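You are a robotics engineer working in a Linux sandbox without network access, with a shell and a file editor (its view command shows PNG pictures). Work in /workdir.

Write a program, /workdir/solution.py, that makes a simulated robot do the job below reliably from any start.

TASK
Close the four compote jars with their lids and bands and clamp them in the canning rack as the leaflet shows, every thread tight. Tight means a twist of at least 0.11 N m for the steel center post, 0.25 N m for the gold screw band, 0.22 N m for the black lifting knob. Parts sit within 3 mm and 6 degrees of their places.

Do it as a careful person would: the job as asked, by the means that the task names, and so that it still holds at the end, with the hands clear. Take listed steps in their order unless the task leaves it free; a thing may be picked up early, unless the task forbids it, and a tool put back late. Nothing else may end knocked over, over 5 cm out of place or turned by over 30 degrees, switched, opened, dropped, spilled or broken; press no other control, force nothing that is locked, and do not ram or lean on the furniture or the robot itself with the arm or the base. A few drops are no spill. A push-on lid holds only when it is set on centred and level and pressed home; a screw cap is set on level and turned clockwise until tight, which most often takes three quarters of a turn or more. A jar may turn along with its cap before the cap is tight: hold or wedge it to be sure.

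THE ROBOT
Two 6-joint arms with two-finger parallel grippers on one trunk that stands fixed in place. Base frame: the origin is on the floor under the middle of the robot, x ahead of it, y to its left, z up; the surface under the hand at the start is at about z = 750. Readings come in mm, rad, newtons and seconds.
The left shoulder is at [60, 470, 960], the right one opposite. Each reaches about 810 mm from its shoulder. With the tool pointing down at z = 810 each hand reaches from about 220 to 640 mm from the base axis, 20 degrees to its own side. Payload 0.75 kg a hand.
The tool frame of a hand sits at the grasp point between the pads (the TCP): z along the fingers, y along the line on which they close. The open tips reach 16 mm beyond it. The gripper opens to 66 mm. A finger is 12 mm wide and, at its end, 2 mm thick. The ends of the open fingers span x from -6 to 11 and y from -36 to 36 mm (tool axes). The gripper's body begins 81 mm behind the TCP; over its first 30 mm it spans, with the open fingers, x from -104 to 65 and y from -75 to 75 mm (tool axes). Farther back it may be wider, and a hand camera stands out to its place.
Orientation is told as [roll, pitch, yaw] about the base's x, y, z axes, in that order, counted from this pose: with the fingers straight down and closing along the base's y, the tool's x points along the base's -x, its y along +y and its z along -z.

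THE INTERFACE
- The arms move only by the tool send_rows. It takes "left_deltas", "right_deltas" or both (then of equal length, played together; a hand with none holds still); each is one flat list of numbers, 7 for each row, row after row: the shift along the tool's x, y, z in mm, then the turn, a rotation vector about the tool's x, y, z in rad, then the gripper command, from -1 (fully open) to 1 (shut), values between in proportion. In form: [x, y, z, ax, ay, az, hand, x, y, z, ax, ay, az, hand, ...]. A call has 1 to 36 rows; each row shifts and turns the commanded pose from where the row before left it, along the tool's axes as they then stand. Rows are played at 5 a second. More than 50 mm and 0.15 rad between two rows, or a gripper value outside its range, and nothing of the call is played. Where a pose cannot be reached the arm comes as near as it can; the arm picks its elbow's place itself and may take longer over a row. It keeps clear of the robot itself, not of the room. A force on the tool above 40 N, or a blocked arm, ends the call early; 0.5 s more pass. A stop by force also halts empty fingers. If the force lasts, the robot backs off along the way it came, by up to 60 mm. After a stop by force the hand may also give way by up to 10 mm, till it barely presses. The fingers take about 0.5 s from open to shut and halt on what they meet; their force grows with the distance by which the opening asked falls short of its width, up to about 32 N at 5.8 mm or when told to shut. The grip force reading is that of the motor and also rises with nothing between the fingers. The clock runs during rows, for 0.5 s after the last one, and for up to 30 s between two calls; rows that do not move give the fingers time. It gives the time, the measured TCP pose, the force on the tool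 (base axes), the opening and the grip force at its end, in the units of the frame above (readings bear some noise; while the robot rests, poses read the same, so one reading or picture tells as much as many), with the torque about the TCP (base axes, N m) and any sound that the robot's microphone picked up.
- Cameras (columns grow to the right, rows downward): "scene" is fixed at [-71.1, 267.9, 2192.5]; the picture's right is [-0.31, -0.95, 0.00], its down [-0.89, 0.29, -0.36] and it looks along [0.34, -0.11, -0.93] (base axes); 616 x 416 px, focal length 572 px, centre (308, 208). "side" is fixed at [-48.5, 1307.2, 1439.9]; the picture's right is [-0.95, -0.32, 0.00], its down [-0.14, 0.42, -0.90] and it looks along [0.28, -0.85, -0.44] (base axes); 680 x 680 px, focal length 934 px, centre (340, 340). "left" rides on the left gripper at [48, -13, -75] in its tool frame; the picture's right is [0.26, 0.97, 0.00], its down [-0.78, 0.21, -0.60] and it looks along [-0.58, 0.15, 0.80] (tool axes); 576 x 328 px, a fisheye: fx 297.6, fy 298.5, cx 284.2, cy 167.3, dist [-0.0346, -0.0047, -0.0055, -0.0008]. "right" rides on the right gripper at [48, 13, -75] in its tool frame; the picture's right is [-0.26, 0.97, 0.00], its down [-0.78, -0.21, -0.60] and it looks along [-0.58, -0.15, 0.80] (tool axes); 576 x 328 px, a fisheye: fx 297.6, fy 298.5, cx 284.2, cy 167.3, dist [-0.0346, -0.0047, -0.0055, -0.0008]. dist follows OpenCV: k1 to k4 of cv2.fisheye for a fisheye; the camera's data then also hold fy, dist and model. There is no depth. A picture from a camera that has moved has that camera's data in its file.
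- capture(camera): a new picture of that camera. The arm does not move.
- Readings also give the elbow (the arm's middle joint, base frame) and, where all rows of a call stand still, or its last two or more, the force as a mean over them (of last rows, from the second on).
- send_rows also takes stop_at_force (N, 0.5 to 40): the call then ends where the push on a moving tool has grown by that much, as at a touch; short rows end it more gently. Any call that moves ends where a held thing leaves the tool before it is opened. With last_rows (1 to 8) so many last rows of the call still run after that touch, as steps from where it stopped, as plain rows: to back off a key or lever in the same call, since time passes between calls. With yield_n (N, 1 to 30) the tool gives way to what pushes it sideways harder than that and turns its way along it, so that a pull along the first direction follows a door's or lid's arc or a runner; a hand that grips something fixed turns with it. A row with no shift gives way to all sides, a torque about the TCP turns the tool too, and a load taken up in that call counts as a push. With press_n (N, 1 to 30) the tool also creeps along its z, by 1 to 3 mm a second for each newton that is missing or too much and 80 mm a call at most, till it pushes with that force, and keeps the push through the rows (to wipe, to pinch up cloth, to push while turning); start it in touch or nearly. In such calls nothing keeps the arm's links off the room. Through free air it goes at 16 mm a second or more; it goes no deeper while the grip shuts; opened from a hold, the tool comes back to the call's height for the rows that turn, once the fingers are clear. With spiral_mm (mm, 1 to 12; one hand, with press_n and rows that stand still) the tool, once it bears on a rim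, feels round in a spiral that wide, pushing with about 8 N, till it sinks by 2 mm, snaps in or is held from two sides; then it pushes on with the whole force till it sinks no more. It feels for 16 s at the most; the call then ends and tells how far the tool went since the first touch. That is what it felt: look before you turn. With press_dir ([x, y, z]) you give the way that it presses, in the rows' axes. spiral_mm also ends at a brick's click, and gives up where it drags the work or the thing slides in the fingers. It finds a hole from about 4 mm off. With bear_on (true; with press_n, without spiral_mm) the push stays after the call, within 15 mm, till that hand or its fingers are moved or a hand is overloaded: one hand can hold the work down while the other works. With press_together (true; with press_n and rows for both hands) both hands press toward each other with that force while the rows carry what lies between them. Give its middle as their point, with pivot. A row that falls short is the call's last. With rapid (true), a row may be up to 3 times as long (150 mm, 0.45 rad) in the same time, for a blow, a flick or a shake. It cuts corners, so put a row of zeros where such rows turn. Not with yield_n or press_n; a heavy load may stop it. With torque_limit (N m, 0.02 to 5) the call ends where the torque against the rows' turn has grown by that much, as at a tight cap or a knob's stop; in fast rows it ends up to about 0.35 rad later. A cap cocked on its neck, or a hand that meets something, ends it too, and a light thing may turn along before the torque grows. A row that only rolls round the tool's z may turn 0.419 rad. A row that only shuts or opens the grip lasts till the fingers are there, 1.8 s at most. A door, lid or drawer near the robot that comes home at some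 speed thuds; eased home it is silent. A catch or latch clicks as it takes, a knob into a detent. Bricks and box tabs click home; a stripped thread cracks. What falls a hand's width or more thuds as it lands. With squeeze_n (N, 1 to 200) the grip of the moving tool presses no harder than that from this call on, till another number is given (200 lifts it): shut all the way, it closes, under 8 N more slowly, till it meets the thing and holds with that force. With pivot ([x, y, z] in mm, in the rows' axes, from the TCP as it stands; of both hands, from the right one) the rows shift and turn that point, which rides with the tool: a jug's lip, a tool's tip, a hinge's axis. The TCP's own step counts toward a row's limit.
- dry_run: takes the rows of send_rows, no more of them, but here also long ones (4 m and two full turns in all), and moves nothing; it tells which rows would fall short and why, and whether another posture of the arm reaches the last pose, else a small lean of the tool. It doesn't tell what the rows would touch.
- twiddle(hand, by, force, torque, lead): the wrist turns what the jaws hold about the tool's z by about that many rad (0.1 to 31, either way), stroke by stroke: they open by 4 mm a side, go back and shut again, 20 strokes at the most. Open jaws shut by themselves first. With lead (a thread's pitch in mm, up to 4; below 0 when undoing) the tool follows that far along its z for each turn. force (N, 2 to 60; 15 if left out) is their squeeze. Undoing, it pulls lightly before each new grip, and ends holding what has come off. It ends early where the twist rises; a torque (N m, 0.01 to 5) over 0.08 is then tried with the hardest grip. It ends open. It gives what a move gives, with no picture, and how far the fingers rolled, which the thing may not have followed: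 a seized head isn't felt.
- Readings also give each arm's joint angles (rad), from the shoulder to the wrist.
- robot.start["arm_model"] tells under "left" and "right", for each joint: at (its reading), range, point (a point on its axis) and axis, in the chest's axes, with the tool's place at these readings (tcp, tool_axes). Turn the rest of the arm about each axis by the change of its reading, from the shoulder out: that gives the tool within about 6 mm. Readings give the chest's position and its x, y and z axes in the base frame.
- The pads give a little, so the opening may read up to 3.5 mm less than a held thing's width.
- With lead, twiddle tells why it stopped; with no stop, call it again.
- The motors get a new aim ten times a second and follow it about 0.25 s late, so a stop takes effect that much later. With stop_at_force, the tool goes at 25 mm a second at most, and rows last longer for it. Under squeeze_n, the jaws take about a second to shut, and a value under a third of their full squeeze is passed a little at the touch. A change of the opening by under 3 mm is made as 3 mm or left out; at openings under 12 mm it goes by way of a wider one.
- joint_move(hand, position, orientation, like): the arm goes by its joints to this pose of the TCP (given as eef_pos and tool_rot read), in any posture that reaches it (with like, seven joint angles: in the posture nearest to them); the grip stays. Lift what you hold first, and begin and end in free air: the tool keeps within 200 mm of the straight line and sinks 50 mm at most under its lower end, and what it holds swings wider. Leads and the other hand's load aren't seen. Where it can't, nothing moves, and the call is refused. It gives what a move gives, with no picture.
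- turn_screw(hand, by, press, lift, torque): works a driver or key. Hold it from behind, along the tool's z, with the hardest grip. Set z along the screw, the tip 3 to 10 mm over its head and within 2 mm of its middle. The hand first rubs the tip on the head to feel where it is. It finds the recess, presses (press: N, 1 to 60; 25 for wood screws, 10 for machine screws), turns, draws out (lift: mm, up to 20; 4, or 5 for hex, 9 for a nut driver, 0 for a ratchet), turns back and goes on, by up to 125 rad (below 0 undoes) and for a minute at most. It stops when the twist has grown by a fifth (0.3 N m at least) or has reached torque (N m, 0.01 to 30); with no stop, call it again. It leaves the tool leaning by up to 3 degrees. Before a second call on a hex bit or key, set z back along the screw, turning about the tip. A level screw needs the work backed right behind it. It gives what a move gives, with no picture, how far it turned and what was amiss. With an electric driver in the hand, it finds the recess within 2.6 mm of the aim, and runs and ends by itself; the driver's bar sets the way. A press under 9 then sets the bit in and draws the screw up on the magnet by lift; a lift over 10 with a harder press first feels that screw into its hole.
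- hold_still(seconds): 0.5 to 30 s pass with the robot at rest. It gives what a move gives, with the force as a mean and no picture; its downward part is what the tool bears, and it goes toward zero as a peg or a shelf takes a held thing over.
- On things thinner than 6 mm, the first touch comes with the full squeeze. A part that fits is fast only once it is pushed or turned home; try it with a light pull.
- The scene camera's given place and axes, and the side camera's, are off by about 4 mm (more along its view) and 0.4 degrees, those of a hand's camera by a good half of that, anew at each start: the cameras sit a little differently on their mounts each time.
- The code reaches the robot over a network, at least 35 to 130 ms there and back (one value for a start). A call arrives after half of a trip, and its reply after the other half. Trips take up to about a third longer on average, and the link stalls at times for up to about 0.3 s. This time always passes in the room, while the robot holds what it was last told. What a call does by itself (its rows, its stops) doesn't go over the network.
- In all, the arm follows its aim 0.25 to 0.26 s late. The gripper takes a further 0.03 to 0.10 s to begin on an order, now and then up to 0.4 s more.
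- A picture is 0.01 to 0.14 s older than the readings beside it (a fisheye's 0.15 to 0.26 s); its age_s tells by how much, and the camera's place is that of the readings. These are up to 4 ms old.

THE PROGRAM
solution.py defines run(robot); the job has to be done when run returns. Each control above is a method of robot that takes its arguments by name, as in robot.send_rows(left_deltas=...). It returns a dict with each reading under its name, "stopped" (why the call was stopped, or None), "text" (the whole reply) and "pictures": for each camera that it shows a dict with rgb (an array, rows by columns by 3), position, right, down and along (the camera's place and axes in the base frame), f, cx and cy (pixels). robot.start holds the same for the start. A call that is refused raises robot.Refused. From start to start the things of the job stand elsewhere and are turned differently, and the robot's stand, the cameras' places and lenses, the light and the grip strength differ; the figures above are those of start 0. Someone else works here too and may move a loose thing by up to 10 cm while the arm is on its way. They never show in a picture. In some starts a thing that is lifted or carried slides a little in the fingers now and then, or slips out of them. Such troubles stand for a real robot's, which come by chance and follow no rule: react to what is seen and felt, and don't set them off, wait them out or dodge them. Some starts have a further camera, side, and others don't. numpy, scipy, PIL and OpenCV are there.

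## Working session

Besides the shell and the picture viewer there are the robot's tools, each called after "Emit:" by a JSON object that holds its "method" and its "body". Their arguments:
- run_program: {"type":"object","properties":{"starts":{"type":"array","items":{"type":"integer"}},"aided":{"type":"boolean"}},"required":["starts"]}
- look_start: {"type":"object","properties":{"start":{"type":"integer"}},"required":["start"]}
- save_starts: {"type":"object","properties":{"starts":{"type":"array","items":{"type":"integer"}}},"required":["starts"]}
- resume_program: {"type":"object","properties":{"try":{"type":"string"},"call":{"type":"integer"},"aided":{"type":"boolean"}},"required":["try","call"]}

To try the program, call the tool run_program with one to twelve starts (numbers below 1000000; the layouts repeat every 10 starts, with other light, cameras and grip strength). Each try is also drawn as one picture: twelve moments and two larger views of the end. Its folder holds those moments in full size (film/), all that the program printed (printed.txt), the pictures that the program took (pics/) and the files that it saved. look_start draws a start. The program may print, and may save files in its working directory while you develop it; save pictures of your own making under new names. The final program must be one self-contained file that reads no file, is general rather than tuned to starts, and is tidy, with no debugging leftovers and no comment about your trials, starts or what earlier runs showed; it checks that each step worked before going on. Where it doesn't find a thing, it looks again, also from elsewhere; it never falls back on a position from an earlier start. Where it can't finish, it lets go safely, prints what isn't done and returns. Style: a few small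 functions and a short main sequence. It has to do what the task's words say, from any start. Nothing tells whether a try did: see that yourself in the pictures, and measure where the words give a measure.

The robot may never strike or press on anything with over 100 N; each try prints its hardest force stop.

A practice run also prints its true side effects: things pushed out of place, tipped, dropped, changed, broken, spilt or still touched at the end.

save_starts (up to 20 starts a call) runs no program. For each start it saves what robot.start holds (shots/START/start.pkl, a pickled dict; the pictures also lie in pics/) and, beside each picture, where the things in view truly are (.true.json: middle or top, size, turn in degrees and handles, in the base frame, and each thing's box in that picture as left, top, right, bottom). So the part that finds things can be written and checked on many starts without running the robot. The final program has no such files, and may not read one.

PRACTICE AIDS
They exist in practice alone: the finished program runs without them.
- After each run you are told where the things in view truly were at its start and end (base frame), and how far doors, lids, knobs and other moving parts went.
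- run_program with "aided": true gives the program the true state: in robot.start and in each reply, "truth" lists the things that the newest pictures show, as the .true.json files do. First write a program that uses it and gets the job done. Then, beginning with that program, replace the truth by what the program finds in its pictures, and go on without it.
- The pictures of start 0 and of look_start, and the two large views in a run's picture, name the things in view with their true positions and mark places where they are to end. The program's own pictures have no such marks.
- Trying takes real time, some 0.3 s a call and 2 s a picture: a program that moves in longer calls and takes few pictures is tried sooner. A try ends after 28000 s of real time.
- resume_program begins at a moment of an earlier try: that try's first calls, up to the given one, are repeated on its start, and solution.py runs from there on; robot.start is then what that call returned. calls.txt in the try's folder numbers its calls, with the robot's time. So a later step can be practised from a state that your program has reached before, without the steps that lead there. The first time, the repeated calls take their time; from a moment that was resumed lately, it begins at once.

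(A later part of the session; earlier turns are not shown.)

```bash
cd /workdir; cat dev/motion.py dev/hand.py
```

```text
import numpy as np, cv2
from scipy.spatial.transform import Rotation
from dbg import log, show

UPPER_ARM = np.array([59.5, 0.0, 300.0])
FOREARM, HAND, REACH = 300.0, 199.8, 597.0
JOINT_LOW = np.array([-2.9, -1.7, 0.42, -2.2, 0.25, -2.85])
JOINT_HIGH = np.array([2.9, 1.15, 2.95, 2.2, 2.12, 2.85])
STIFFNESS = 120e3  # of a joint, N mm/rad
LEAD = np.radians([[-0.2, -1.6, -0.8, -0.03, -0.1, -0.08], [0.2, 0.0, 0.3, 0.03, 0.1, 0.08]])  # of the aim, on falling and on rising angles
LEAD_RANGE = np.radians([0.6, 1.2, 1.3, 0.7, 0.9, 1.0])
DOWN = np.diag([-1.0, 1.0, -1.0])

def rot(v):
    return cv2.Rodrigues(np.asarray(v, float))[0]
def rotvec(R):
    return Rotation.from_matrix(R).as_rotvec()
def rot_y(a):
    return rot([0, a, 0])
def rot_z(a):
    return rot([0, 0, a])
def pose(p=(0, 0, 0), R=np.eye(3)):
    T = np.eye(4)
    T[:3, :3], T[:3, 3] = R, p
    return T
inv, norm = np.linalg.inv, np.linalg.norm
def wrap(a, period=2*np.pi):
    return (a + period/2) % period - period/2

def unit(v):
    return v/(norm(v, axis=-1, keepdims=True) + 1e-12)
def apply(T, P):
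    return np.asarray(P) @ T[:3, :3].T + T[:3, 3]
def nudge(d):
    return pose(d[:3], rot(d[3:]))
def offset(T):
    return np.r_[T[:3, 3], rotvec(T[:3, :3])]
def lift(T, height):
    return pose([0, 0, height]) @ T
def swing(a, b):
    """Rotation vector that takes direction a to direction b."""
    axis = np.cross(a, b)
    return unit(axis)*np.arctan2(norm(axis), np.dot(a, b))

class Arm:
    """One arm, steered joint by joint so that sag and friction can be made up for."""

    def __init__(self, robot, side):
        self.robot, self.side = robot, side
        chest = np.round(robot.start['chest position'])
        self.shoulder = chest + robot.start['arm_model'][side]['point'][1]
        self.error, self.lead = np.zeros(6), LEAD.copy()
        self.grip, self.aim = -1.0, None
        self.note(robot.start)

    def forearm(self, q):
        upper = rot_z(q[0]) @ rot_y(q[1])
        R = upper @ rot_y(q[2])
        return R, self.shoulder + upper @ UPPER_ARM + R[:, 2]*FOREARM

    def forward(self, q):
        R, wrist = self.forearm(q)
        R = R @ rot_z(q[3]) @ rot_y(q[4]) @ rot_z(q[5])
        return pose(wrist + R[:, 2]*HAND, R)

    def jacobian(self, q):
        back = inv(self.forward(q))
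        return np.array([offset(back @ self.forward(q + d)) for d in np.eye(6)*1e-4]).T*1e4

    def with_wrist(self, q, R):
        M = self.forearm(q)[0].T @ R
        return np.r_[q[:3], np.arctan2(M[1, 2], M[0, 2]), np.arccos(M[2, 2]), np.arctan2(M[2, 1], -M[2, 0])]

    def inverse(self, T):
        w = T[:3, 3] - T[:3, 2]*HAND - self.shoulder
        a, crook = norm(UPPER_ARM), np.arctan2(UPPER_ARM[0], UPPER_ARM[2])
        bend = np.arccos(np.clip((w @ w - a*a - FOREARM**2)/(2*a*FOREARM), -1, 1))
        tip = np.arctan2(norm(w[:2]), w[2]) - np.arctan2(FOREARM*np.sin(bend), a + FOREARM*np.cos(bend))
        return self.with_wrist([np.arctan2(w[1], w[0]), tip - crook, bend + crook], T[:3, :3])

    def allows(self, T):
        q = self.inverse(T)
        return bool(np.all(q > JOINT_LOW) and np.all(q < JOINT_HIGH))

    def within_reach(self, T):
        """The pose, leant outward as far as it takes to reach it."""
        d = T[:3, 3] - self.shoulder
        turn = swing(T[:3, 2], d)
        most = np.arccos(np.clip((d @ d + HAND**2 - REACH**2)/(2*HAND*norm(d)), -1, 1))
        return pose(T[:3, 3], rot(unit(turn)*max(norm(turn) - most, 0)) @ T[:3, :3])

    def upright(self, p, spin=0.0):
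        """Fingers down at p; with no spin the camera is on the side of the shoulder."""
        d = np.asarray(p) - self.shoulder
        return pose(p, rot_z(np.arctan2(d[1], d[0]) + spin) @ DOWN)

    def note(self, reply):
        get = lambda name: reply[f'{self.side}_{name}']
        self.reply = reply
        q = np.delete(get('joint angles'), 2)*([-1, 1, 1, -1, 1, -1] if self.side == 'left' else 1)
        told = pose(get('eef_pos'), Rotation.from_euler('xyz', get('tool_rot')).as_matrix() @ DOWN)
        weight = np.array([0.005]*3 + [0.6]*3)
        J = self.jacobian(q)*weight[:, None]
        self.read = q + np.linalg.solve(J.T @ J + np.eye(6), J.T @ (offset(inv(self.forward(q)) @ told)*weight))
        self.gap, self.force, self.moment = get('finger_gap'), np.array(get('force')), np.array(get('moment'))

    @property
    def q(self):
        return self.read + self.error

    @property
    def tool(self):
        return self.forward(self.q)

    @property
    def lever(self):
        return norm((self.tool[:3, 3] - self.shoulder)[:2])

    def play(self, aims, rest=1, **options):
        """Send joint aims as rows; False if the robot stopped on the way."""
        if self.aim is None:
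            self.aim, T = self.read, self.forward(self.read)
            self.note(self.robot.joint_move(hand=self.side, position=T[:3, 3].tolist(), like=self.reply[self.side + '_joint angles'],
                                            orientation=Rotation.from_matrix(T[:3, :3] @ DOWN).as_euler('xyz').tolist()))
        rows = []
        for aim in aims:
            D = offset(inv(self.forward(self.aim)) @ self.forward(aim))
            rolls_only = np.array_equal(aim[:5], self.aim[:5])
            n = int(1 + max(norm(D[:3])/42, 0 if rolls_only else norm(D[3:])/0.13, np.abs(aim - self.aim).max()/0.3))
            poses = [self.forward(q) for q in np.linspace(self.aim, aim, n + 1)]
            rows += [[*offset(inv(A) @ B), self.grip] for A, B in zip(poses, poses[1:])]
            self.aim = aim
        rows += [[0.0]*6 + [self.grip]]*rest
        for i in range(0, len(rows), 36):
            self.note(self.robot.send_rows(**{self.side + '_deltas': np.ravel(rows[i:i + 36]).tolist()}, **options))
            if self.reply['stopped'] or 'leant on' in self.reply['text']:
                self.aim = None
                return False
        return True

    def follow(self, path, free=True, **options):
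        """Go through joint targets, each joint led by its friction; in free air that lead is learnt."""
        aim = self.read if self.aim is None else self.aim
        aims, last, way, joints = [], self.q, np.full(6, -1), np.arange(6)
        for q in path:
            moves = np.abs(q - last) > 6e-4
            way, last = np.where(moves, q > last, way), np.where(moves, q, last)
            aim = np.where(moves, q - self.error + self.lead[way, joints], aim)
            aims.append(aim)
        return self.play(aims, **options) and (not free or self.learn(way))

    def learn(self, way):
        """Note how far the joints that went that way trail their aims; False if something holds the arm back."""
        joints = np.arange(6)
        usual = np.where(way < 0, LEAD.mean(0), LEAD[way, joints])
        behind = offset(inv(self.forward(self.read)) @ self.forward(self.aim - usual))
        if norm(behind[:3]) > 26 or norm(behind[3:]) > 0.075:
            log('    held back', behind)
            self.aim, self.lead = None, LEAD.copy()
            return False
        extra = self.aim - self.read - usual
        extra += (extra - extra.clip(-LEAD_RANGE, LEAD_RANGE))[2]*np.array([0, 0.5, -1, 0, 0.5, 0])  # near full stretch the elbow is ill-defined
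        change = (usual + extra.clip(-LEAD_RANGE, LEAD_RANGE) - self.lead[way, joints])*(way >= 0)
        self.lead[way[:3], joints[:3]] += change[:3]
        self.lead[:, 3:] += 0.6*change[3:]
        return True

    def line(self, A, B, step=30):
        """Poses from A to B, straight but for the swing about the shoulder."""
        def split(T):
            d = T[:3, 3] - self.shoulder
            azimuth = np.arctan2(d[1], d[0])
            R = rot_z(-azimuth) @ T[:3, :3] @ DOWN
            lean = swing([0, 0, 1], R[:, 2])
            return np.array([azimuth, norm(d[:2]), d[2], lean[0], lean[1], rotvec(rot(-lean) @ R)[2]])
        a, b = split(A), split(B)
        n = int(1 + max(norm(B[:3, 3] - A[:3, 3])/step, norm(b[3:] - a[3:])/0.11))
        return [self.within_reach(pose(self.shoulder + rot_z(c[0]) @ [c[1], 0, c[2]],
                                       rot_z(c[0]) @ rot([c[3], c[4], 0]) @ rot_z(c[5]) @ DOWN))
                for c in np.linspace(a, b, n + 1)[1:]]

    def go(self, *stops, step=30, **options):
        """Pass through the stops, pausing at each so that no corner is cut."""
        return self.trace([T for A, B in zip((self.tool, *stops), stops) for T in self.line(A, B, step) + [B]][:-1], **options)

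    def trace(self, poses, **options):
        return self.follow([self.inverse(self.within_reach(T)).clip(JOINT_LOW, JOINT_HIGH) for T in poses], **options)

    def solve(self, T, depth, slack):
        """Joint angles that put the point at depth along the tool where it is at T, the wrist making up for small errors of waist and elbow."""
        now, T = self.q, self.within_reach(T)
        q, point = self.inverse(T), apply(T, [0, 0, depth])
        if abs(q[2] - now[2])*FOREARM*np.sin(now[2]/2 - 0.1) < slack:
            q[1:3] += np.array([0.495, -1])*(q[2] - now[2])
        if abs(q[0] - now[0]) < 0.003:
            q[0] = now[0]
        for _ in range(3):
            q = self.with_wrist(q, rot(swing(T[:3, 2], point - self.forearm(q)[1])) @ T[:3, :3])
            q[1] += (apply(self.forward(q), [0, 0, depth]) - point)[2]/self.lever
        return q.clip(JOINT_LOW - 0.05, JOINT_HIGH + 0.05)

    def step(self, T, depth=12.0):
        """A short move that may meet resistance."""
        self.follow(np.linspace(self.q, self.solve(T, depth, 3.5), 3)[1:], free=False)

    def sink(self, height):
        """Lower the hand with the shoulder alone, which keeps it best in line."""
        self.follow([self.q + [0, k*height/self.lever, 0, 0, 0, 0] for k in (0.5, 1)], free=False)

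    def settle(self, T, depth=12.0, within=0.7, short=(-1.3, 1.3)):
        """Line the point at depth along the tool up with where it is at T, so far short of it that sinking would get it there."""
        T = self.within_reach(T)
        for _ in range(12):
            now, q = self.q, self.solve(T, depth, 2.2)
            ahead = inv(T) @ self.forward([now[0], q[1], *now[2:]])
            high_enough = short[0] < (q[1] - now[1])*self.lever < short[1]
            if high_enough and norm(apply(ahead, [0, 0, depth])[:2]) < within and norm(offset(ahead)[3:]) < 0.028:
                log('    settled', _)
                return True
            q[1] = now[1] if high_enough else q[1] - np.mean(short)/self.lever
            move = (q - now)*(np.abs(q - now) > [0, 0, 0, within/330, within/330, 0.014])
            run_up = -np.sign(move)*(np.abs(move) < 0.008)*[0, 0, 0, 0.008, 0.008, 0]  # the wrist sticks on shorter moves
            n = int(1 + norm(self.forward(q)[:3, 3] - self.tool[:3, 3])/6)
            if not self.follow([now + run_up]*2*bool(run_up.any()) + list(np.linspace(now + run_up, now + move, n + 1)[1:])):
                break
        log('    settled not')
        return False

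    def press(self, newtons):
        """Lean along the tool's z with at least that force."""
        aim = (self.read if self.aim is None else self.aim).copy()
        aim[1:3] = (self.read + self.lead[1] + self.jacobian(self.read)[2]*newtons/STIFFNESS)[1:3]
        self.play([aim])

    def relax(self):
        """Take the load off all joints, so that the arm stays put when the fingers open."""
        self.play([self.read + self.lead.mean(0)*[0, 1, 1, 0, 1, 0]], rest=0)

    def roll(self, angles, **options):
        aim = self.read if self.aim is None else self.aim
        self.play([aim + [0, 0, 0, 0, 0, a] for a in angles], rest=0, **options)
        log('    roll', self.read[5], -self.moment @ self.forward(self.read)[:3, 2], 'p', self.tool[:3, 3], self.reply['stopped'])
        return -self.moment @ self.forward(self.read)[:3, 2]

    def twist(self, end, torque):
        """Roll clockwise, to that joint angle at most; True once the held thing has come to a stop or has long resisted with over that torque."""
        felt, firm, hard = self.roll(np.arange(0.1, end - 0.1 - self.q[5], 0.1), torque_limit=0.13), 0, 0
        for _ in range(45):
            if self.q[5] > end - (0.03 if felt > 0.13 else 0.3):
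                break
            felt = self.roll([0.2 if felt < 0.1 and self.reply['stopped'] is None else 0.05])
            firm, hard = firm + (felt > torque + 0.04), (hard + 1)*(felt > torque + 0.17)
            if firm > 12 or hard > 1 or felt > torque + 0.3:
                return True
        return False

    def open(self, gap=66.0):
        self.grip = float(np.clip(1 - gap/33, -1, 1))
        self.play([], rest=2)

    def shut(self):
        self.grip = 1.0
        self.play([], rest=3)
from survey import *
from scipy.optimize import least_squares

class Trouble(Exception):
    """A step did not work out."""

def alone(kind):
    return [(kind.shape, np.eye(4))]

def level(T, z):
    """The pose, set level at height z."""
    return pose([*T[:2, 3], z], rot(swing(T[:3, 2], [0, 0, 1])) @ T[:3, :3])

def yaw(T):
    return np.arctan2(T[1, 0], T[0, 0])

def hand_points(gap):
    """Points on the fingers, on the underside of the gripper and its camera, and round the wrist."""
    up = np.array([0, 6, 12, 18, 24, 30, 37, 42, 47, 52, 60])
    front, back = np.interp(up, [0, 37, 52], [8.4, 17, 23]), np.interp(up, [0, 37, 52], [2, 16, 25])
    finger = [np.c_[x, side*(gap/2 + y), 16.2 - up] for side in (1, -1) for x, y in (
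        (-1.5 - 0.34*up, 0.1*up), (-1.5 - 0.25*up, 0.85*back), (1 - 0.1*up, back), (0.55*front, back), (front, back))]
    x, y = np.mgrid[-104:70:14, -75:76:15].reshape(2, -1)
    body = np.c_[x, y, np.where(x > 35, -66, -81)][(np.abs(x) < 40) | (np.abs(y) < 35)]
    a, z = np.mgrid[0:6.2:0.42, -240:-100:18].reshape(2, -1)
    return np.concatenate(finger + [body, np.c_[48*np.cos(a), 48*np.sin(a), z]])

def clearance(T, gap, things, floor):
    """How far the hand at T stays from the things, the robot's trunk, the board and the floor under the fingertips."""
    local = hand_points(gap)
    P = apply(T, local)
    apart = [t.apart(P) for t in things if norm(t.centre[:2] - T[:2, 3]) < 320]
    return min(apart + [np.maximum(P[:, 0] - 205, P[:, 0] + P[:, 2] - 1015).min(), 3*(P[:, 2] - np.where(local[:, 2] > -10, floor, BOARD)).min()])

def turns(kind, tilts):
    """Ways in which a part may be turned, for each of the tilts."""
    for tilt in tilts:
        ways = round(np.sin(tilt)*(24 if kind.height > 50 else 12))
        spins = np.arange(0, kind.period + 0.01, 0.2 if not ways or kind.name == 'plate' else 0.6)
        for a in np.linspace(0, 2*np.pi, ways or 1, endpoint=False):
            yield from (rot_z(a) @ rot_y(tilt) @ rot_z(spin) for spin in spins)

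def screens_of(things, thing):
    """Those of the things that are known well and stand near enough to hide some of the thing."""
    return [(t.kind.shape, t.T) for t in things if t.score == 1 and norm((t.centre - thing.centre)[:2]) < t.radius + thing.radius + 50]

def find(views, thing, things, reach):
    """Where the thing lies near where it is thought to be; None if the pictures leave a doubt. It takes two to tell a tilt."""
    kind, screens, par = thing.kind, screens_of(things, thing), 0.72*thing.kind.clear
    ways = [([0], 0.012), ([0.2, 0.45, 0.7], 0.2), ([1, 1.3, 1.6, 1.9], 0.25), ([2.2, 2.55, 2.85], 0.25), ([np.pi], 0.012)]
    best, most = None, 5 if len(views) < 3 else 3
    for tilts, slack in ways[:{'plate': 2, 'post': 3, 'collar': 3}.get(kind.name, 5) if len(views) > 1 else 1]:
        guesses = [resting(kind, R, place) for R in turns(kind, tilts) for place in thing.places]
        fit = search(views, alone(kind), guesses, [6, 6, 4, slack, slack, 0.2], reach, screens, par)
        merit, clear = (fit.count - par*fit.total)/len(views), fit.share > 0.92*kind.clear
        log('  find', kind.name, len(views), f'{fit.T[:3, 3].round()} t{np.degrees(np.arccos(fit.T[2, 2].clip(-1, 1))):.0f} {fit.share:.2f} {merit:.0f};')
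        if merit > most and (clear or len(views) > 1):
            best, most = Thing(kind, fit.T), merit if tilts[0] else 1.3*merit + 3
            show(views[-1], alone(kind), fit, kind.name, screens)
            if clear and not tilts[0]:
                break
    return best

class Hand(Arm):
    """An arm with its camera and what it holds."""

    def __init__(self, robot, side):
        super().__init__(robot, side)
        view = View(robot.start['pictures'][side])
        self.mount = camera_mount(view, inv(self.tool) @ view.T, self.gap)
        self.held, self.width, self.lost, self.view, self.parked = None, 0, None, None, False

    def look(self):
        view = View(self.robot.capture(camera=self.side)['pictures'][self.side])
        view.T = self.tool @ self.mount
        mask_fingers(view, self.mount, self.gap)
        self.view = view
        return view

    def headroom(self, T, things, wide=22):
        """How far the hand at T, with what it holds, would have to rise to pass over the board and the things."""
        P = hand_points(self.gap if self.held else 66)
        P = apply(T, np.r_[P, apply(self.held.T, HULLS[self.held.kind.name])] if self.held else P)
        return 27 + max([BOARD - P[:, 2].min()] + [
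            t.top - P[norm(P[:, :2] - t.centre[:2], axis=1) < t.radius + wide, 2].min(initial=np.inf) for t in things])

    def travel(self, T, things):
        """Go to T, passing over the things on the way; what is held is carried no higher than that takes."""
        self.parked, now, T, step = False, self.tool, self.within_reach(T), 18 if self.held else 30
        way = [now] + self.line(now, T, step)
        xy, z = np.array([S[:2, 3] for S in way]), np.array([S[2, 3] for S in way])
        need = z + [self.headroom(S, things, min(10 + 0.4*norm(p - xy[-1]), 22)) for S, p in zip(way, xy)]
        fixed = [0, -1] if self.held else slice(None)
        need[fixed] = np.maximum(need, z)[fixed]
        k = np.arange(len(way))
        way = [lift(S, rise) for S, rise in zip(way, (need - 1.3*step*np.abs(k - k[:, None])).max(1) - z)]
        up = self.line(now, way[0], 25) + way[:1] if way[0][2, 3] > now[2, 3] + 2 else []
        down = way[-1:] + self.line(way[-1], T, 25) if way[-1][2, 3] > T[2, 3] + 2 else []
        moved = self.trace(up + way[1:] + down)
        log('travel', self.side, T[:3, 3], 'top', max(S[2, 3] for S in way), 'err', self.tool[:3, 3] - T[:3, 3], self.reply['stopped'])
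        self.check_hold()
        if not moved:
            raise Trouble('the arm was stopped on its way')

    def park(self, things):
        if not self.parked:
            self.travel(self.upright([140, 710*np.sign(self.shoulder[1]), 1020]), things)
            self.parked = True

    def check_hold(self):
        if self.held and (self.gap < 2.5 or 'left the tool' in self.reply['text']):
            self.held, self.lost = None, Thing(self.held.kind, self.tool @ self.held.T)
            raise Trouble(f'the {self.lost.kind.name} has slipped out')
        if self.held and abs(self.gap - self.width) > 3 + 0.15*self.width:
            self.width = self.gap
            raise Trouble(f'the {self.held.kind.name} is not held as it should be')

    def views(self, thing, things):
        """Pictures of a thing from above, from one side after another."""
        out = (thing.centre - self.shoulder)*[1, 1, 0]
        for spin, aside in ((0, 0), (1.6, 18), (-1.6, 18)):
            T = self.upright([*(thing.centre - unit(out)*max(norm(out) - 580, 0)*0.3)[:2], thing.top + 60], spin) @ pose([aside, 0, 0])
            self.travel(lift(T, max(self.headroom(T, things), 0)), things + [thing])
            yield self.look()

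    def grasps(self, thing, things, leans):
        """Tool poses that can take the thing, best first."""
        kind, tilted = thing.kind, np.sin(thing.tilt) > 0.12
        R = thing.T[:3, :3] if tilted else rot(swing(thing.T[:3, 2], [0, 0, np.sign(thing.T[2, 2])])) @ thing.T[:3, :3]
        step = kind.period if kind.period and not tilted and kind.name != 'rack' else np.pi/12
        spins = np.arange(0, 2*np.pi - 0.01, step) + (np.arctan2(R[2, 1], R[2, 0]) + np.pi/2 if tilted else 0)
        point, floor = apply(thing.T, [0, 0, kind.tips + (6 if tilted else 4)]), thing.points[:, 2].min()
        ways = [(a, a[2]) for a in np.c_[np.cos(spins), np.sin(spins)] @ R[:, :2].T if abs(a[2]) < 0.55]
        ranked = []
        for across, slope in ways + [(a, 0) for a, slope in ways if abs(slope) > 0.15]:
            frame = rot_z(np.arctan2(across[1], across[0]) - np.pi/2) @ rot([np.arcsin(slope), 0, 0])
            askew = abs(across[2] - slope)
            for lean in leans:
                pad = [3, 0, 10 if tilted else 12] if tilted or lean else [0.8, 0, 12]
                T = pose(point - [0, 0, askew*kind.width/2], frame @ rot_y(lean) @ DOWN) @ pose(-np.array(pad))
                rise = max(floor + 1.2 - apply(T, hand_points(kind.opening))[:, 2].min(), 0)
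                T = lift(T, rise)
                q, slant = self.inverse(T), norm(swing(-T[:3, 2], R[:, 2]))
                if self.allows(T) and q[2] > 0.56 and rise < 6 + 8*askew and (kind.name != 'plate' or slant < 0.55):
                    room = min(clearance(T @ pose([0, 0, -back]), kind.opening, things, floor) for back in (0, 25))
                    strain = 0.7*abs(q[5]) + 20*max(0.75 - q[2], 0) + 6*max(0.6 - q[4], 0)
                    ranked.append((strain - min(room, 7) + 8*abs(lean) + 16*abs(across[2]) + 30*askew, room, T))
        return [T for _, room, T in sorted(ranked, key=lambda r: r[0]) if room > 0]

    def grasp(self, thing, T, things):
        """Close the fingers on the thing, with the tool at T."""
        kind, grip = thing.kind, inv(thing.T) @ T
        above = pose([0, 0, -max(thing.top - T[2, 3] + 30, 28)])
        self.grip = float(np.clip(1 - kind.opening/33, -1, 1))
        self.travel(T @ above, things + [thing])
        view = self.look()
        slack = [3, 0.04, 0.04] if thing.tilt > 0.12 else [1.5, 0.012, 0.012]
        fit = search([view], alone(kind), [thing.T], [4, 4, *slack, 0.1], 6, screens_of(things, thing))
        log('  again', fit.T[:3, 3] - thing.T[:3, 3], fit.share, fit.count)
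        show(view, alone(kind), fit, 'pre')
        if fit.share < 0.55*kind.clear:
            raise Trouble(f'the {kind.name} has moved')
        W = fit.T if thing.tilt > 0.12 else level(fit.T, fit.T[2, 3])
        if not kind.period:
            W = pose(W[:3, 3], rot(swing(thing.T[:3, 2], W[:3, 2])) @ thing.T[:3, :3])
        T = W @ grip
        self.settle(T @ pose([0, 0, -max(thing.top - T[2, 3] + 22, 20)]), within=2, short=(-4, 4))
        self.go(T @ pose([0, 0, -5]), step=12)
        self.close_on(Thing(kind, W), T)

    def close_on(self, thing, T):
        kind = thing.kind
        ok = self.settle(T, within=0.9)
        self.shut()
        self.held, self.width = Thing(kind, inv(self.tool) @ thing.T), self.gap
        log('  gripped', ok, self.gap, self.held.T[:3, 3], self.force)
        self.held.T[1, 3] -= apply(self.held.T, [0, 0, kind.tips])[1]
        if not (0.85 if thing.tilt < 0.12 else 0.6)*kind.width - 3 < self.gap < kind.width + 10:
            self.held = None
            raise Trouble(f'the fingers missed the {kind.name}')

    def weigh_up(self, view):
        """Update where the held thing sits in the fingers, in which it may have slid or swung."""
        kind, pads = self.held.kind, self.tool @ pose([3, 0, 11])
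        if kind.period == np.pi/3 and self.gap < 1.05*kind.width:  # a hexagon turns its flats to the pads
            self.held.T = self.held.T @ pose(R=rot_z(wrap(np.arctan2(self.held.T[1, 1], self.held.T[1, 0]), kind.period)))
        fit = search([view], alone(kind), [self.tool @ self.held.T], [1.5, 1.5, 1.5, 0.05, 0.05, 0.05])
        if fit.share < 0.8*kind.clear:
            guesses = [pads @ pose([0, 0, down], rot_y(a)) @ inv(pads) @ self.tool @ self.held.T for down in (0, 5, 10) for a in np.arange(-0.6, 0.7, 0.2)]
            other = search([view], alone(kind), guesses, [3, 3, 3, 0.12, 0.12, 0.1], 7)
            log('  slid?', fit.share, other.share, offset(inv(self.tool @ self.held.T) @ other.T)*[1, 1, 1, 57, 57, 57])
            fit = other if other.share > fit.share + 0.12 else fit
        log('  held', offset(inv(self.tool @ self.held.T) @ fit.T)*[1, 1, 1, 57, 57, 57], fit.share, fit.count, 'at', (inv(self.tool) @ fit.T)[:3, 3], 'gap', self.gap)
        show(view, alone(kind), fit, 'held')
        if fit.share > 0.5*kind.clear:
            self.held.T = inv(self.tool) @ fit.T

    def release(self):
        """Open the fingers and draw back along them."""
        kind, self.held = self.held and self.held.kind, None
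        self.relax()
        self.open(kind.opening if kind else min(self.gap + 14, 66))
        self.go(self.tool @ pose([0, 0, -max(kind.height - kind.tips + 14, 35) if kind else -50]), step=15)

    def set_down(self, W, things):
        """Put the held thing on the board, at about pose W; gives it as it lies there."""
        kind, place = self.held.kind, np.r_[Thing(self.held.kind, W).centre[:2], BOARD]
        self.travel(lift(W @ inv(self.held.T), 22), things)
        self.weigh_up(self.look())
        R = (self.tool @ self.held.T)[:3, :3]
        W = resting(kind, rot(swing(R[:, 2], W[:3, 2])) @ R, place)
        T = W @ inv(self.held.T)
        T = lift(T, max(BOARD + 1 - apply(T, hand_points(self.gap))[:, 2].min(), 0))
        self.settle(T, self.held.centre[2], within=2.5, short=(3, 9))
        self.step(lift(T, -2.5), self.held.centre[2])
        log('  set down', self.tool[:3, 3] - T[:3, 3], self.force, 'axis', (self.tool @ self.held.T)[:3, 2])
        self.check_hold()
        self.release()
        return Thing(kind, W)
```

```bash
cd /workdir; sed -n 1,280p dev/job.py
```

```text
from hand import *

RACK = KINDS['rack']
ATTEMPTS = 8
LEANS = np.radians(np.arange(-52.5, 53, 7.5))

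# In the leaflet's order: height of each part's seat in the rack, how far above its seat the part
# meets the assembly, how far it is screwed down, and the twist that makes it tight.
Step = namedtuple('Step', 'seat entry thread twist')
STEPS = {'post': Step(20.2, 7, 3, 0.11), 'jar': Step(5, 13.5, 0, 0), 'lid': Step(61, 6, 0, 0), 'band': Step(56.7, 18, 5, 0.25),
         'plate': Step(80.2, 36.3, 0, 0), 'collar': Step(95.2, 21.3, 0, 0), 'knob': Step(107.7, 8.8, 8, 0.22)}

def top_grip(kind):
    """The tool's pose on an upright part, in the part's frame."""
    return pose([0, 0, kind.tips + 16], rot_z(-np.pi/2) @ DOWN) @ pose([-0.5, 0, 0])

def sits(found, seat, thread=0):
    D = inv(seat) @ found
    return norm(D[:2, 3]) < 4 and -2.3 < D[2, 3] < 2.3 + thread and D[2, 2] > 0.997

def is_apple(view, jar):
    """Whether the compote is yellow rather than purple."""
    P = np.array([(*xy, z) for xy in around(12) + around(12, 0.8) + around(5) for z in (15, 25, 35, 45, 55)])
    uv = view.pixels(apply(inv(view.T) @ jar.T, P))
    yellow = np.average(colours(view.sample(view.rgb, uv))[:, 1], weights=view.sees(uv) + 1e-3)
    log('  yellow', yellow)
    return yellow > 0.15

class Job:
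    def __init__(self, robot):
        self.robot = robot
        self.hands = [Hand(robot, side) for side in ('left', 'right')]
        self.rack, self.fitting, self.fitted, self.loose, self.phantoms, self.doubted = None, None, [], [], [], []
        self.shift, self.sightings, self.seat, self.lost = np.zeros(2), [], None, None

    def assembly(self):
        return [self.rack] + [Thing(t.kind, self.rack.T @ t.T) for t in self.fitted] if self.rack else []

    def around(self, but=None):
        return self.assembly() + [t for t in self.loose if t is not but]

    def overview(self):
        """Move the arms aside and take the scene camera's picture."""
        for hand in self.hands:
            hand.park(self.around())
        return Plan(View(self.robot.capture(camera='scene')['pictures']['scene']), self.shift)

    def survey(self):
        """List the loose things that the scene camera shows."""
        plan = self.plan = self.overview()
        self.board, self.loose = plan.board + self.shift, []
        self.rack = self.rack or plan.find('rack', 1, [])[0]
        for name, kind in KINDS.items():
            if kind is not RACK:
                count = kind.count - sum(t.kind is kind for t in self.fitted)
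                self.loose += plan.find(name, count, self.around() + [t for t in self.phantoms if t.kind is kind])
        log('survey', *[f'{t.kind.name}({t.centre[0]:.0f},{t.centre[1]:.0f}){t.score:.2f}' for t in self.loose])

    def study_rack(self, hand):
        """Look at the rack from several postures; gives what the joints read and where the rack appeared at each."""
        seen, rack = [], self.rack
        out = (rack.centre - hand.shoulder)*[1, 1, 0]
        for back, z, spin in ((20, 900, 1.2), (70, 900, 0), (20, 930, -1.2), (-10, 900, -2.4)):
            hand.travel(hand.upright(hand.shoulder*[1, 1, 0] + unit(out)*(min(norm(out), 660) - back) + [0, 0, z], spin), self.around())
            view = hand.look()
            guesses = [rack.T @ pose(R=rot_z(a)) for a in (np.arange(-0.72, 0.8, 0.09) if not seen else [0])]
            fit = search([view], alone(RACK), guesses, [8, 8, 12, 0.08, 0.08, 0.1], 45)
            show(view, alone(RACK), fit, 'cal')
            if fit.share > 0.42:
                rack = Thing(RACK, fit.T @ pose(R=rot_z(-np.pi/2*np.round(yaw(inv(self.rack.T) @ fit.T)*2/np.pi))))
                seen.append((hand.side, hand.read, inv(hand.tool) @ rack.T, fit.spread))
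        hand.park(self.around())
        if len(seen) < 2:
            raise Trouble('the rack was not found')
        return seen

    def calibrate(self, hands):
        """Find the errors of both arms' joint readings, and the rack's pose, that agree best with all looks at the rack."""
        self.sightings.append([look for hand in hands for look in self.study_rack(hand)])

        def misses(x):
            places, errors = x[12:].reshape(-1, 3), {hand.side: (hand, error) for hand, error in zip(self.hands, x[:12].reshape(2, 6))}
            return np.concatenate([x[:12]/np.tile([0.015, 0.025, 0.025, 0.05, 0.05, 0.05], 2)] + [
                offset(inv(pose([*place[:2], BOARD], rot_z(place[2]))) @ errors[side][0].forward(q + errors[side][1]) @ S)
                / np.hypot(spread, [0.5]*3 + [0.003]*3) for place, looks in zip(places, self.sightings) for side, q, S, spread in looks])
        x = np.r_[np.zeros(12), np.tile([*self.rack.T[:2, 3], yaw(self.rack.T)], len(self.sightings))]
        x = least_squares(misses, x, loss='soft_l1', x_scale=[0.01]*12 + [3, 3, 0.01]*len(self.sightings)).x
        self.hands[0].error, self.hands[1].error = x[:6], x[6:12]
        self.rack = Thing(RACK, pose([*x[-3:-1], BOARD], rot_z(x[-1])))
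        log('calibrated', np.degrees(x[:12]), x[12:], 'rms', np.sqrt(np.mean(misses(x)**2)), 'mount', *[hand.mount[:3, 3] for hand in hands])

    def inside(self, xy):
        """How far inside the board's edge that is."""
        return np.minimum(xy - self.board.min(0), self.board.max(0) - xy).min(-1)

    def spots(self, kind, things, keep_off=()):
        """Free places on the board for a thing of that kind, with the room about each."""
        low, high = self.board.min(0), self.board.max(0)
        edge = kind.radius if kind is RACK else min(kind.radius, 40) + 14
        xy = np.mgrid[low[0] + edge:high[0] - edge:12, low[1] + edge:high[1] - edge:12].reshape(2, -1).T
        circles = [(t.centre[:2], t.kind.radius) for t in things] + [(self.pin, 5)] + list(keep_off)
        return xy, np.min([norm(xy - c, axis=1) - r for c, r in circles], 0) - kind.radius

    def plan_move(self, hand, thing, keep_off):
        """How this hand could bring the thing nearer to standing upright under the builder: a rank, the grasp and the thing's new pose."""
        kind, things = thing.kind, self.around(thing)
        xy, room = self.spots(kind, things, keep_off)
        far, own = norm(xy - self.builder.shoulder[:2], axis=1), norm(xy - hand.shoulder[:2], axis=1)
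        cost = -np.minimum(room, 30) - 0.2*np.minimum(self.inside(xy), 90) + 0.02*norm(xy - thing.centre[:2], axis=1)
        cost += 0.3*np.maximum(own - 560, 0) + 0.3*np.maximum(far - 560, 0)
        fits = (room > 8) & (own > 250) & (own < 700)
        gains = not self.stands_free(thing) or len(keep_off) > 0 or far < norm((thing.centre - self.builder.shoulder)[:2]) - 30
        handy = fits & (own > 360) & (own < 500) & (room > 20)
        stood = lambda T: level(thing.T, 0)[:3, :3]
        tipped = lambda angle: lambda T: rot(-T[:3, 1]*np.copysign(angle, T[2, 0])) @ thing.T[:3, :3]
        ways = [(stood, fits & (far < 568) & (far > 250)), (stood, fits & gains & (own < 600))]
        ways += [(tipped(angle), handy & (thing.tilt > angle + 0.1)) for angle in (1.8, 1.68, 1.55, 1.2)] + [(tipped(0), handy & (not self.stands_free(thing)))]
        grasps = hand.grasps(thing, things, LEANS)
        for rank, (turned, allowed) in enumerate(ways):
            options = [(T, turned(T)) for T in grasps]
            options = [(T, R) for T, R in options if (R @ inv(thing.T[:3, :3]) @ T[:3, 2])[2] < -0.42 and R[2, 2] > thing.T[2, 2] - 0.02][:40]
            places = xy[allowed][np.argsort(cost[allowed])]
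            for place in np.r_[places[:1], places[1::max(len(places)//14, 1)]]:
                for T, R in options:
                    W = self.put_pose(hand, thing, T, R, place, things)
                    if W is not None:
                        return rank, T, W
        return np.inf, None, None

    def move_aside(self, hand, thing, keep_off=()):
        """Move a thing that this hand has just seen, with the other hand if that does it better; gives the thing at its new place."""
        rank, T, W = self.plan_move(hand, thing, keep_off)
        if rank > 0 and self.plan_move(self.other(hand), thing, keep_off)[0] < rank:
            hand, thing = self.examine(thing, self.other(hand))
            rank, T, W = self.plan_move(hand, thing, keep_off)
        if T is None:
            raise Trouble(f'there is no way to move the {thing.kind.name}')
        log('move aside', thing.kind.name, hand.side, rank, thing.centre, 'to', W[:3, 3], 'tilt', np.degrees(thing.tilt), 'new', np.degrees(np.arccos(W[2, 2].clip(-1, 1))), 'tool', T[:3, 2])
        hand.grasp(thing, T, self.around(thing))
        self.loose.remove(thing)
        self.loose.append(hand.set_down(W, self.around()))
        return self.loose[-1]

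    def put_pose(self, hand, thing, T, R, place, things):
        """A pose for the thing at a place, turned so that the hand, holding it as at T, can put it there; or None."""
        grip, best = inv(thing.T) @ T, (np.inf, None)
        out = np.arctan2(*(place - hand.shoulder[:2])[::-1])
        yaws = out + np.array([-np.pi/2, np.pi/2]) - np.arctan2(R[1, 2], R[0, 2]) if abs(R[2, 2]) < 0.9 else np.arange(16)*np.pi/8
        for a in yaws:
            W = resting(thing.kind, rot_z(a) @ R, np.r_[place, BOARD])
            q = hand.inverse(W @ grip)
            cost = abs(q[5] - hand.inverse(T)[5])*0.3 + abs(q[3]) + 8*max(0.75 - q[2], 0) + 4*max(0.6 - q[4], 0)
            if cost < best[0] and q[2] > 0.56 and hand.allows(W @ grip) and clearance(W @ grip, thing.kind.opening, things, BOARD - 2) > 2:
                best = cost, W
        return best[1]

    def other(self, hand):
        return self.hands[hand is self.hands[0]]

    def examine(self, thing, hand=None, twins=None):
        """The hand that is to deal with a loose thing, and the thing as that hand sees it, apart from the rack and from its twins."""
        far = lambda hand: norm((thing.centre - hand.shoulder)[:2])
        hand = hand or (self.builder if far(self.builder) < 600 else min(self.hands, key=far))
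        self.other(hand).park(self.around())
        hand.grip, views = -1.0, []
        for view in hand.views(thing, self.around(thing)):
            if norm((thing.centre - self.rack.centre)[:2]) < RACK.radius + thing.kind.radius + 40*bool(twins):
                self.track(hand)
                view.ignore(self.group(), self.rack.T)
            for twin in twins or []:
                view.cover(twin.points)
            views.append(view)
            found = find(views, thing, self.assembly(), 30 if twins is None else 45)
            sure = found and (len(views) > 1 or twins is None and self.inside(found.centre[:2]) > found.radius)
            if sure and all(norm(found.centre - twin.centre) > 13 for twin in twins or []):
                self.loose = [t for t in self.loose if t is not thing and t.apart([found.centre]) > 0] + [found]
                return hand, found
        self.phantoms.append(thing)
        raise Trouble(f'the {thing.kind.name} is not where it was seen')

    def stands_free(self, thing):
        return thing.tilt < 0.12 and thing.T[2, 3] < BOARD + 4 and self.rack.apart([thing.T[:3, 3]]) > thing.kind.radius - 3

    def floors(self, xy):
        """Heights at which a thing may have come to rest there."""
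        tops = [t.T[2, 3] + t.kind.bulk[0][1] for t in self.assembly()]
        near = norm(xy - self.rack.centre[:2]) < RACK.radius + 50
        return np.arange(BOARD, max(tops) + 8, 11) if near else [TABLE, BOARD, BOARD + 11]

    def seek(self, lost):
        """Look for a lost thing where the scene has changed and where it was last seen; gives the hand that sees it, and the thing."""
        self.loose = [t for t in self.loose if t.kind is not lost.kind or norm(t.centre - lost.centre) > 10]
        plan, twins = self.overview(), [t for t in self.around() if t.kind is lost.kind and t.score > 0.1]
        guesses = plan.changes(self.plan, lost, self.floors) + plan.find(lost.kind.name, 1, self.around())
        places = [np.r_[lost.centre[:2], z] for z in self.floors(lost.centre[:2])]
        guesses.insert(1, Thing(lost.kind, pose(places[len(places)//2]), 0, places))
        log('lost', lost.kind.name, lost.centre, *[f'{g.centre.round()}{g.score:.2f}' for g in guesses])
        for guess in guesses:
            try:
                return self.examine(guess, twins=twins)
            except Trouble as trouble:
                print(trouble)
        raise Trouble(f'the {lost.kind.name} is nowhere to be seen')

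    def retrieve(self):
        """Find the part that has gone astray, and stand it on the board unless it has come down on a seat of its own."""
        hand, self.lost = self.seek(self.lost)
        found = inv(self.rack.T) @ self.lost.T
        for seat in self.seats(self.lost, hand.view) if self.lost.kind is self.fitting else []:
            if sits(found, seat, STEPS[self.fitting.name].thread):
                self.loose.remove(self.lost)
                self.lost, self.seat = None, pose(seat[:3, 3], rot_z(yaw(found)))
                return
        for _ in range(5):
            if self.stands_free(self.lost) and self.lost.T[2, 3] > BOARD - 5:
                self.lost, self.phantoms = None, []
                return
            self.lost = self.move_aside(hand, self.lost)
            hand, self.lost = self.examine(self.lost)
        raise Trouble(f'the {self.lost.kind.name} does not stand up')

    def fetch(self, kind):
        """Have the builder take a thing of that kind from straight above; gives the seat that it is meant for."""
        self.survey()
        thing = min((t for t in self.loose if t.kind is kind), key=lambda t: norm(t.centre - self.builder.shoulder) - 3000*min(t.score, 0.15))
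        for _ in range(6):
            hand, thing = self.examine(thing)
            grasps = hand.grasps(thing, self.around(thing), [0]) if hand is self.builder and thing.tilt < 0.12 else []
            if grasps:
                seats = self.seats(thing, hand.view)
                if not seats:
                    raise Trouble(f'there is no place left for this {kind.name}')
                hand.grasp(thing, grasps[0], self.around(thing))
                self.loose.remove(thing)
                return seats[0]
            thing = self.move_aside(hand, thing)
        raise Trouble(f'the {kind.name} could not be brought within reach')

    def seats(self, thing, view):
        """The free places for the thing, in the rack's frame: blueberry jars front and back, apple jars left and right."""
        kind, z = thing.kind, STEPS[thing.kind.name].seat
        seats = [pose([0, 0, z])] if kind.count == 1 else [pose([*xy, z], rot_z(k*np.pi/2)) for k, xy in enumerate(around(POCKET))]
        if kind.name == 'jar':
            seats = seats[int(is_apple(view, thing))::2]
        stacks = [(seat, self.stack(seat)) for seat in seats]
        return [pose([*stack[-1].T[:2, 3], z]) if stack else seat for seat, stack in stacks if not any(t.kind is kind for t in stack)]

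    def stack(self, seat):
        """The fitted parts that share the seat's axis."""
        return [t for t in self.fitted if norm(t.T[:2, 3] - seat[:2, 3]) < 20]

    def group(self):
        return alone(RACK) + [(t.kind.shape, t.T) for t in self.fitted]

    def track(self, hand, part=None):
        """Update the rack's pose from the hand's last picture, in which the held thing or another part may hide it."""
        view, group, was, sigma = hand.view, self.group(), level(self.rack.T, BOARD), [2, 2, 0.7, 0.004, 0.004, 0.03]
        screens = [(hand.held.kind.shape, hand.tool @ hand.held.T)] if hand.held else [(part.kind.shape, part.T)] if part else []
        fit = search([view], group, [was], sigma, 0, screens)
        if fit.share < 0.55:
            guesses = [was @ pose(R=rot_z(a)) for a in np.arange(-0.3, 0.31, 0.06)]
            other = search([view], group, guesses, sigma, 25, screens)
            fit = other if other.count > 1.15*fit.count + 5 else fit
        log('  rack', offset(inv(self.rack.T) @ fit.T)*[1, 1, 1, 57, 57, 57], fit.share, fit.count, 'at', fit.T[:3, 3], np.degrees(rotvec(fit.T[:3, :3])))
        show(view, group, fit, 'rack', screens)
        if fit.share > 0.4 and fit.count > 30:
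            self.rack.T = fit.T

    def prepare(self):
        """Find the things, calibrate both arms and choose the one that is to build."""
        self.rack = None
        self.survey()
        self.builder, rough = min(self.hands, key=lambda hand: norm(self.rack.centre - hand.shoulder)), self.rack
        self.calibrate(self.hands)
        self.shift = self.rack.centre[:2] - rough.centre[:2]
        self.survey()
        self.pin = next(t for t in self.loose if t.kind.name == 'post').centre[:2]

    def stretch(self, xy):
        """How far the builder must reach for the farthest pocket, with the rack at xy."""
```

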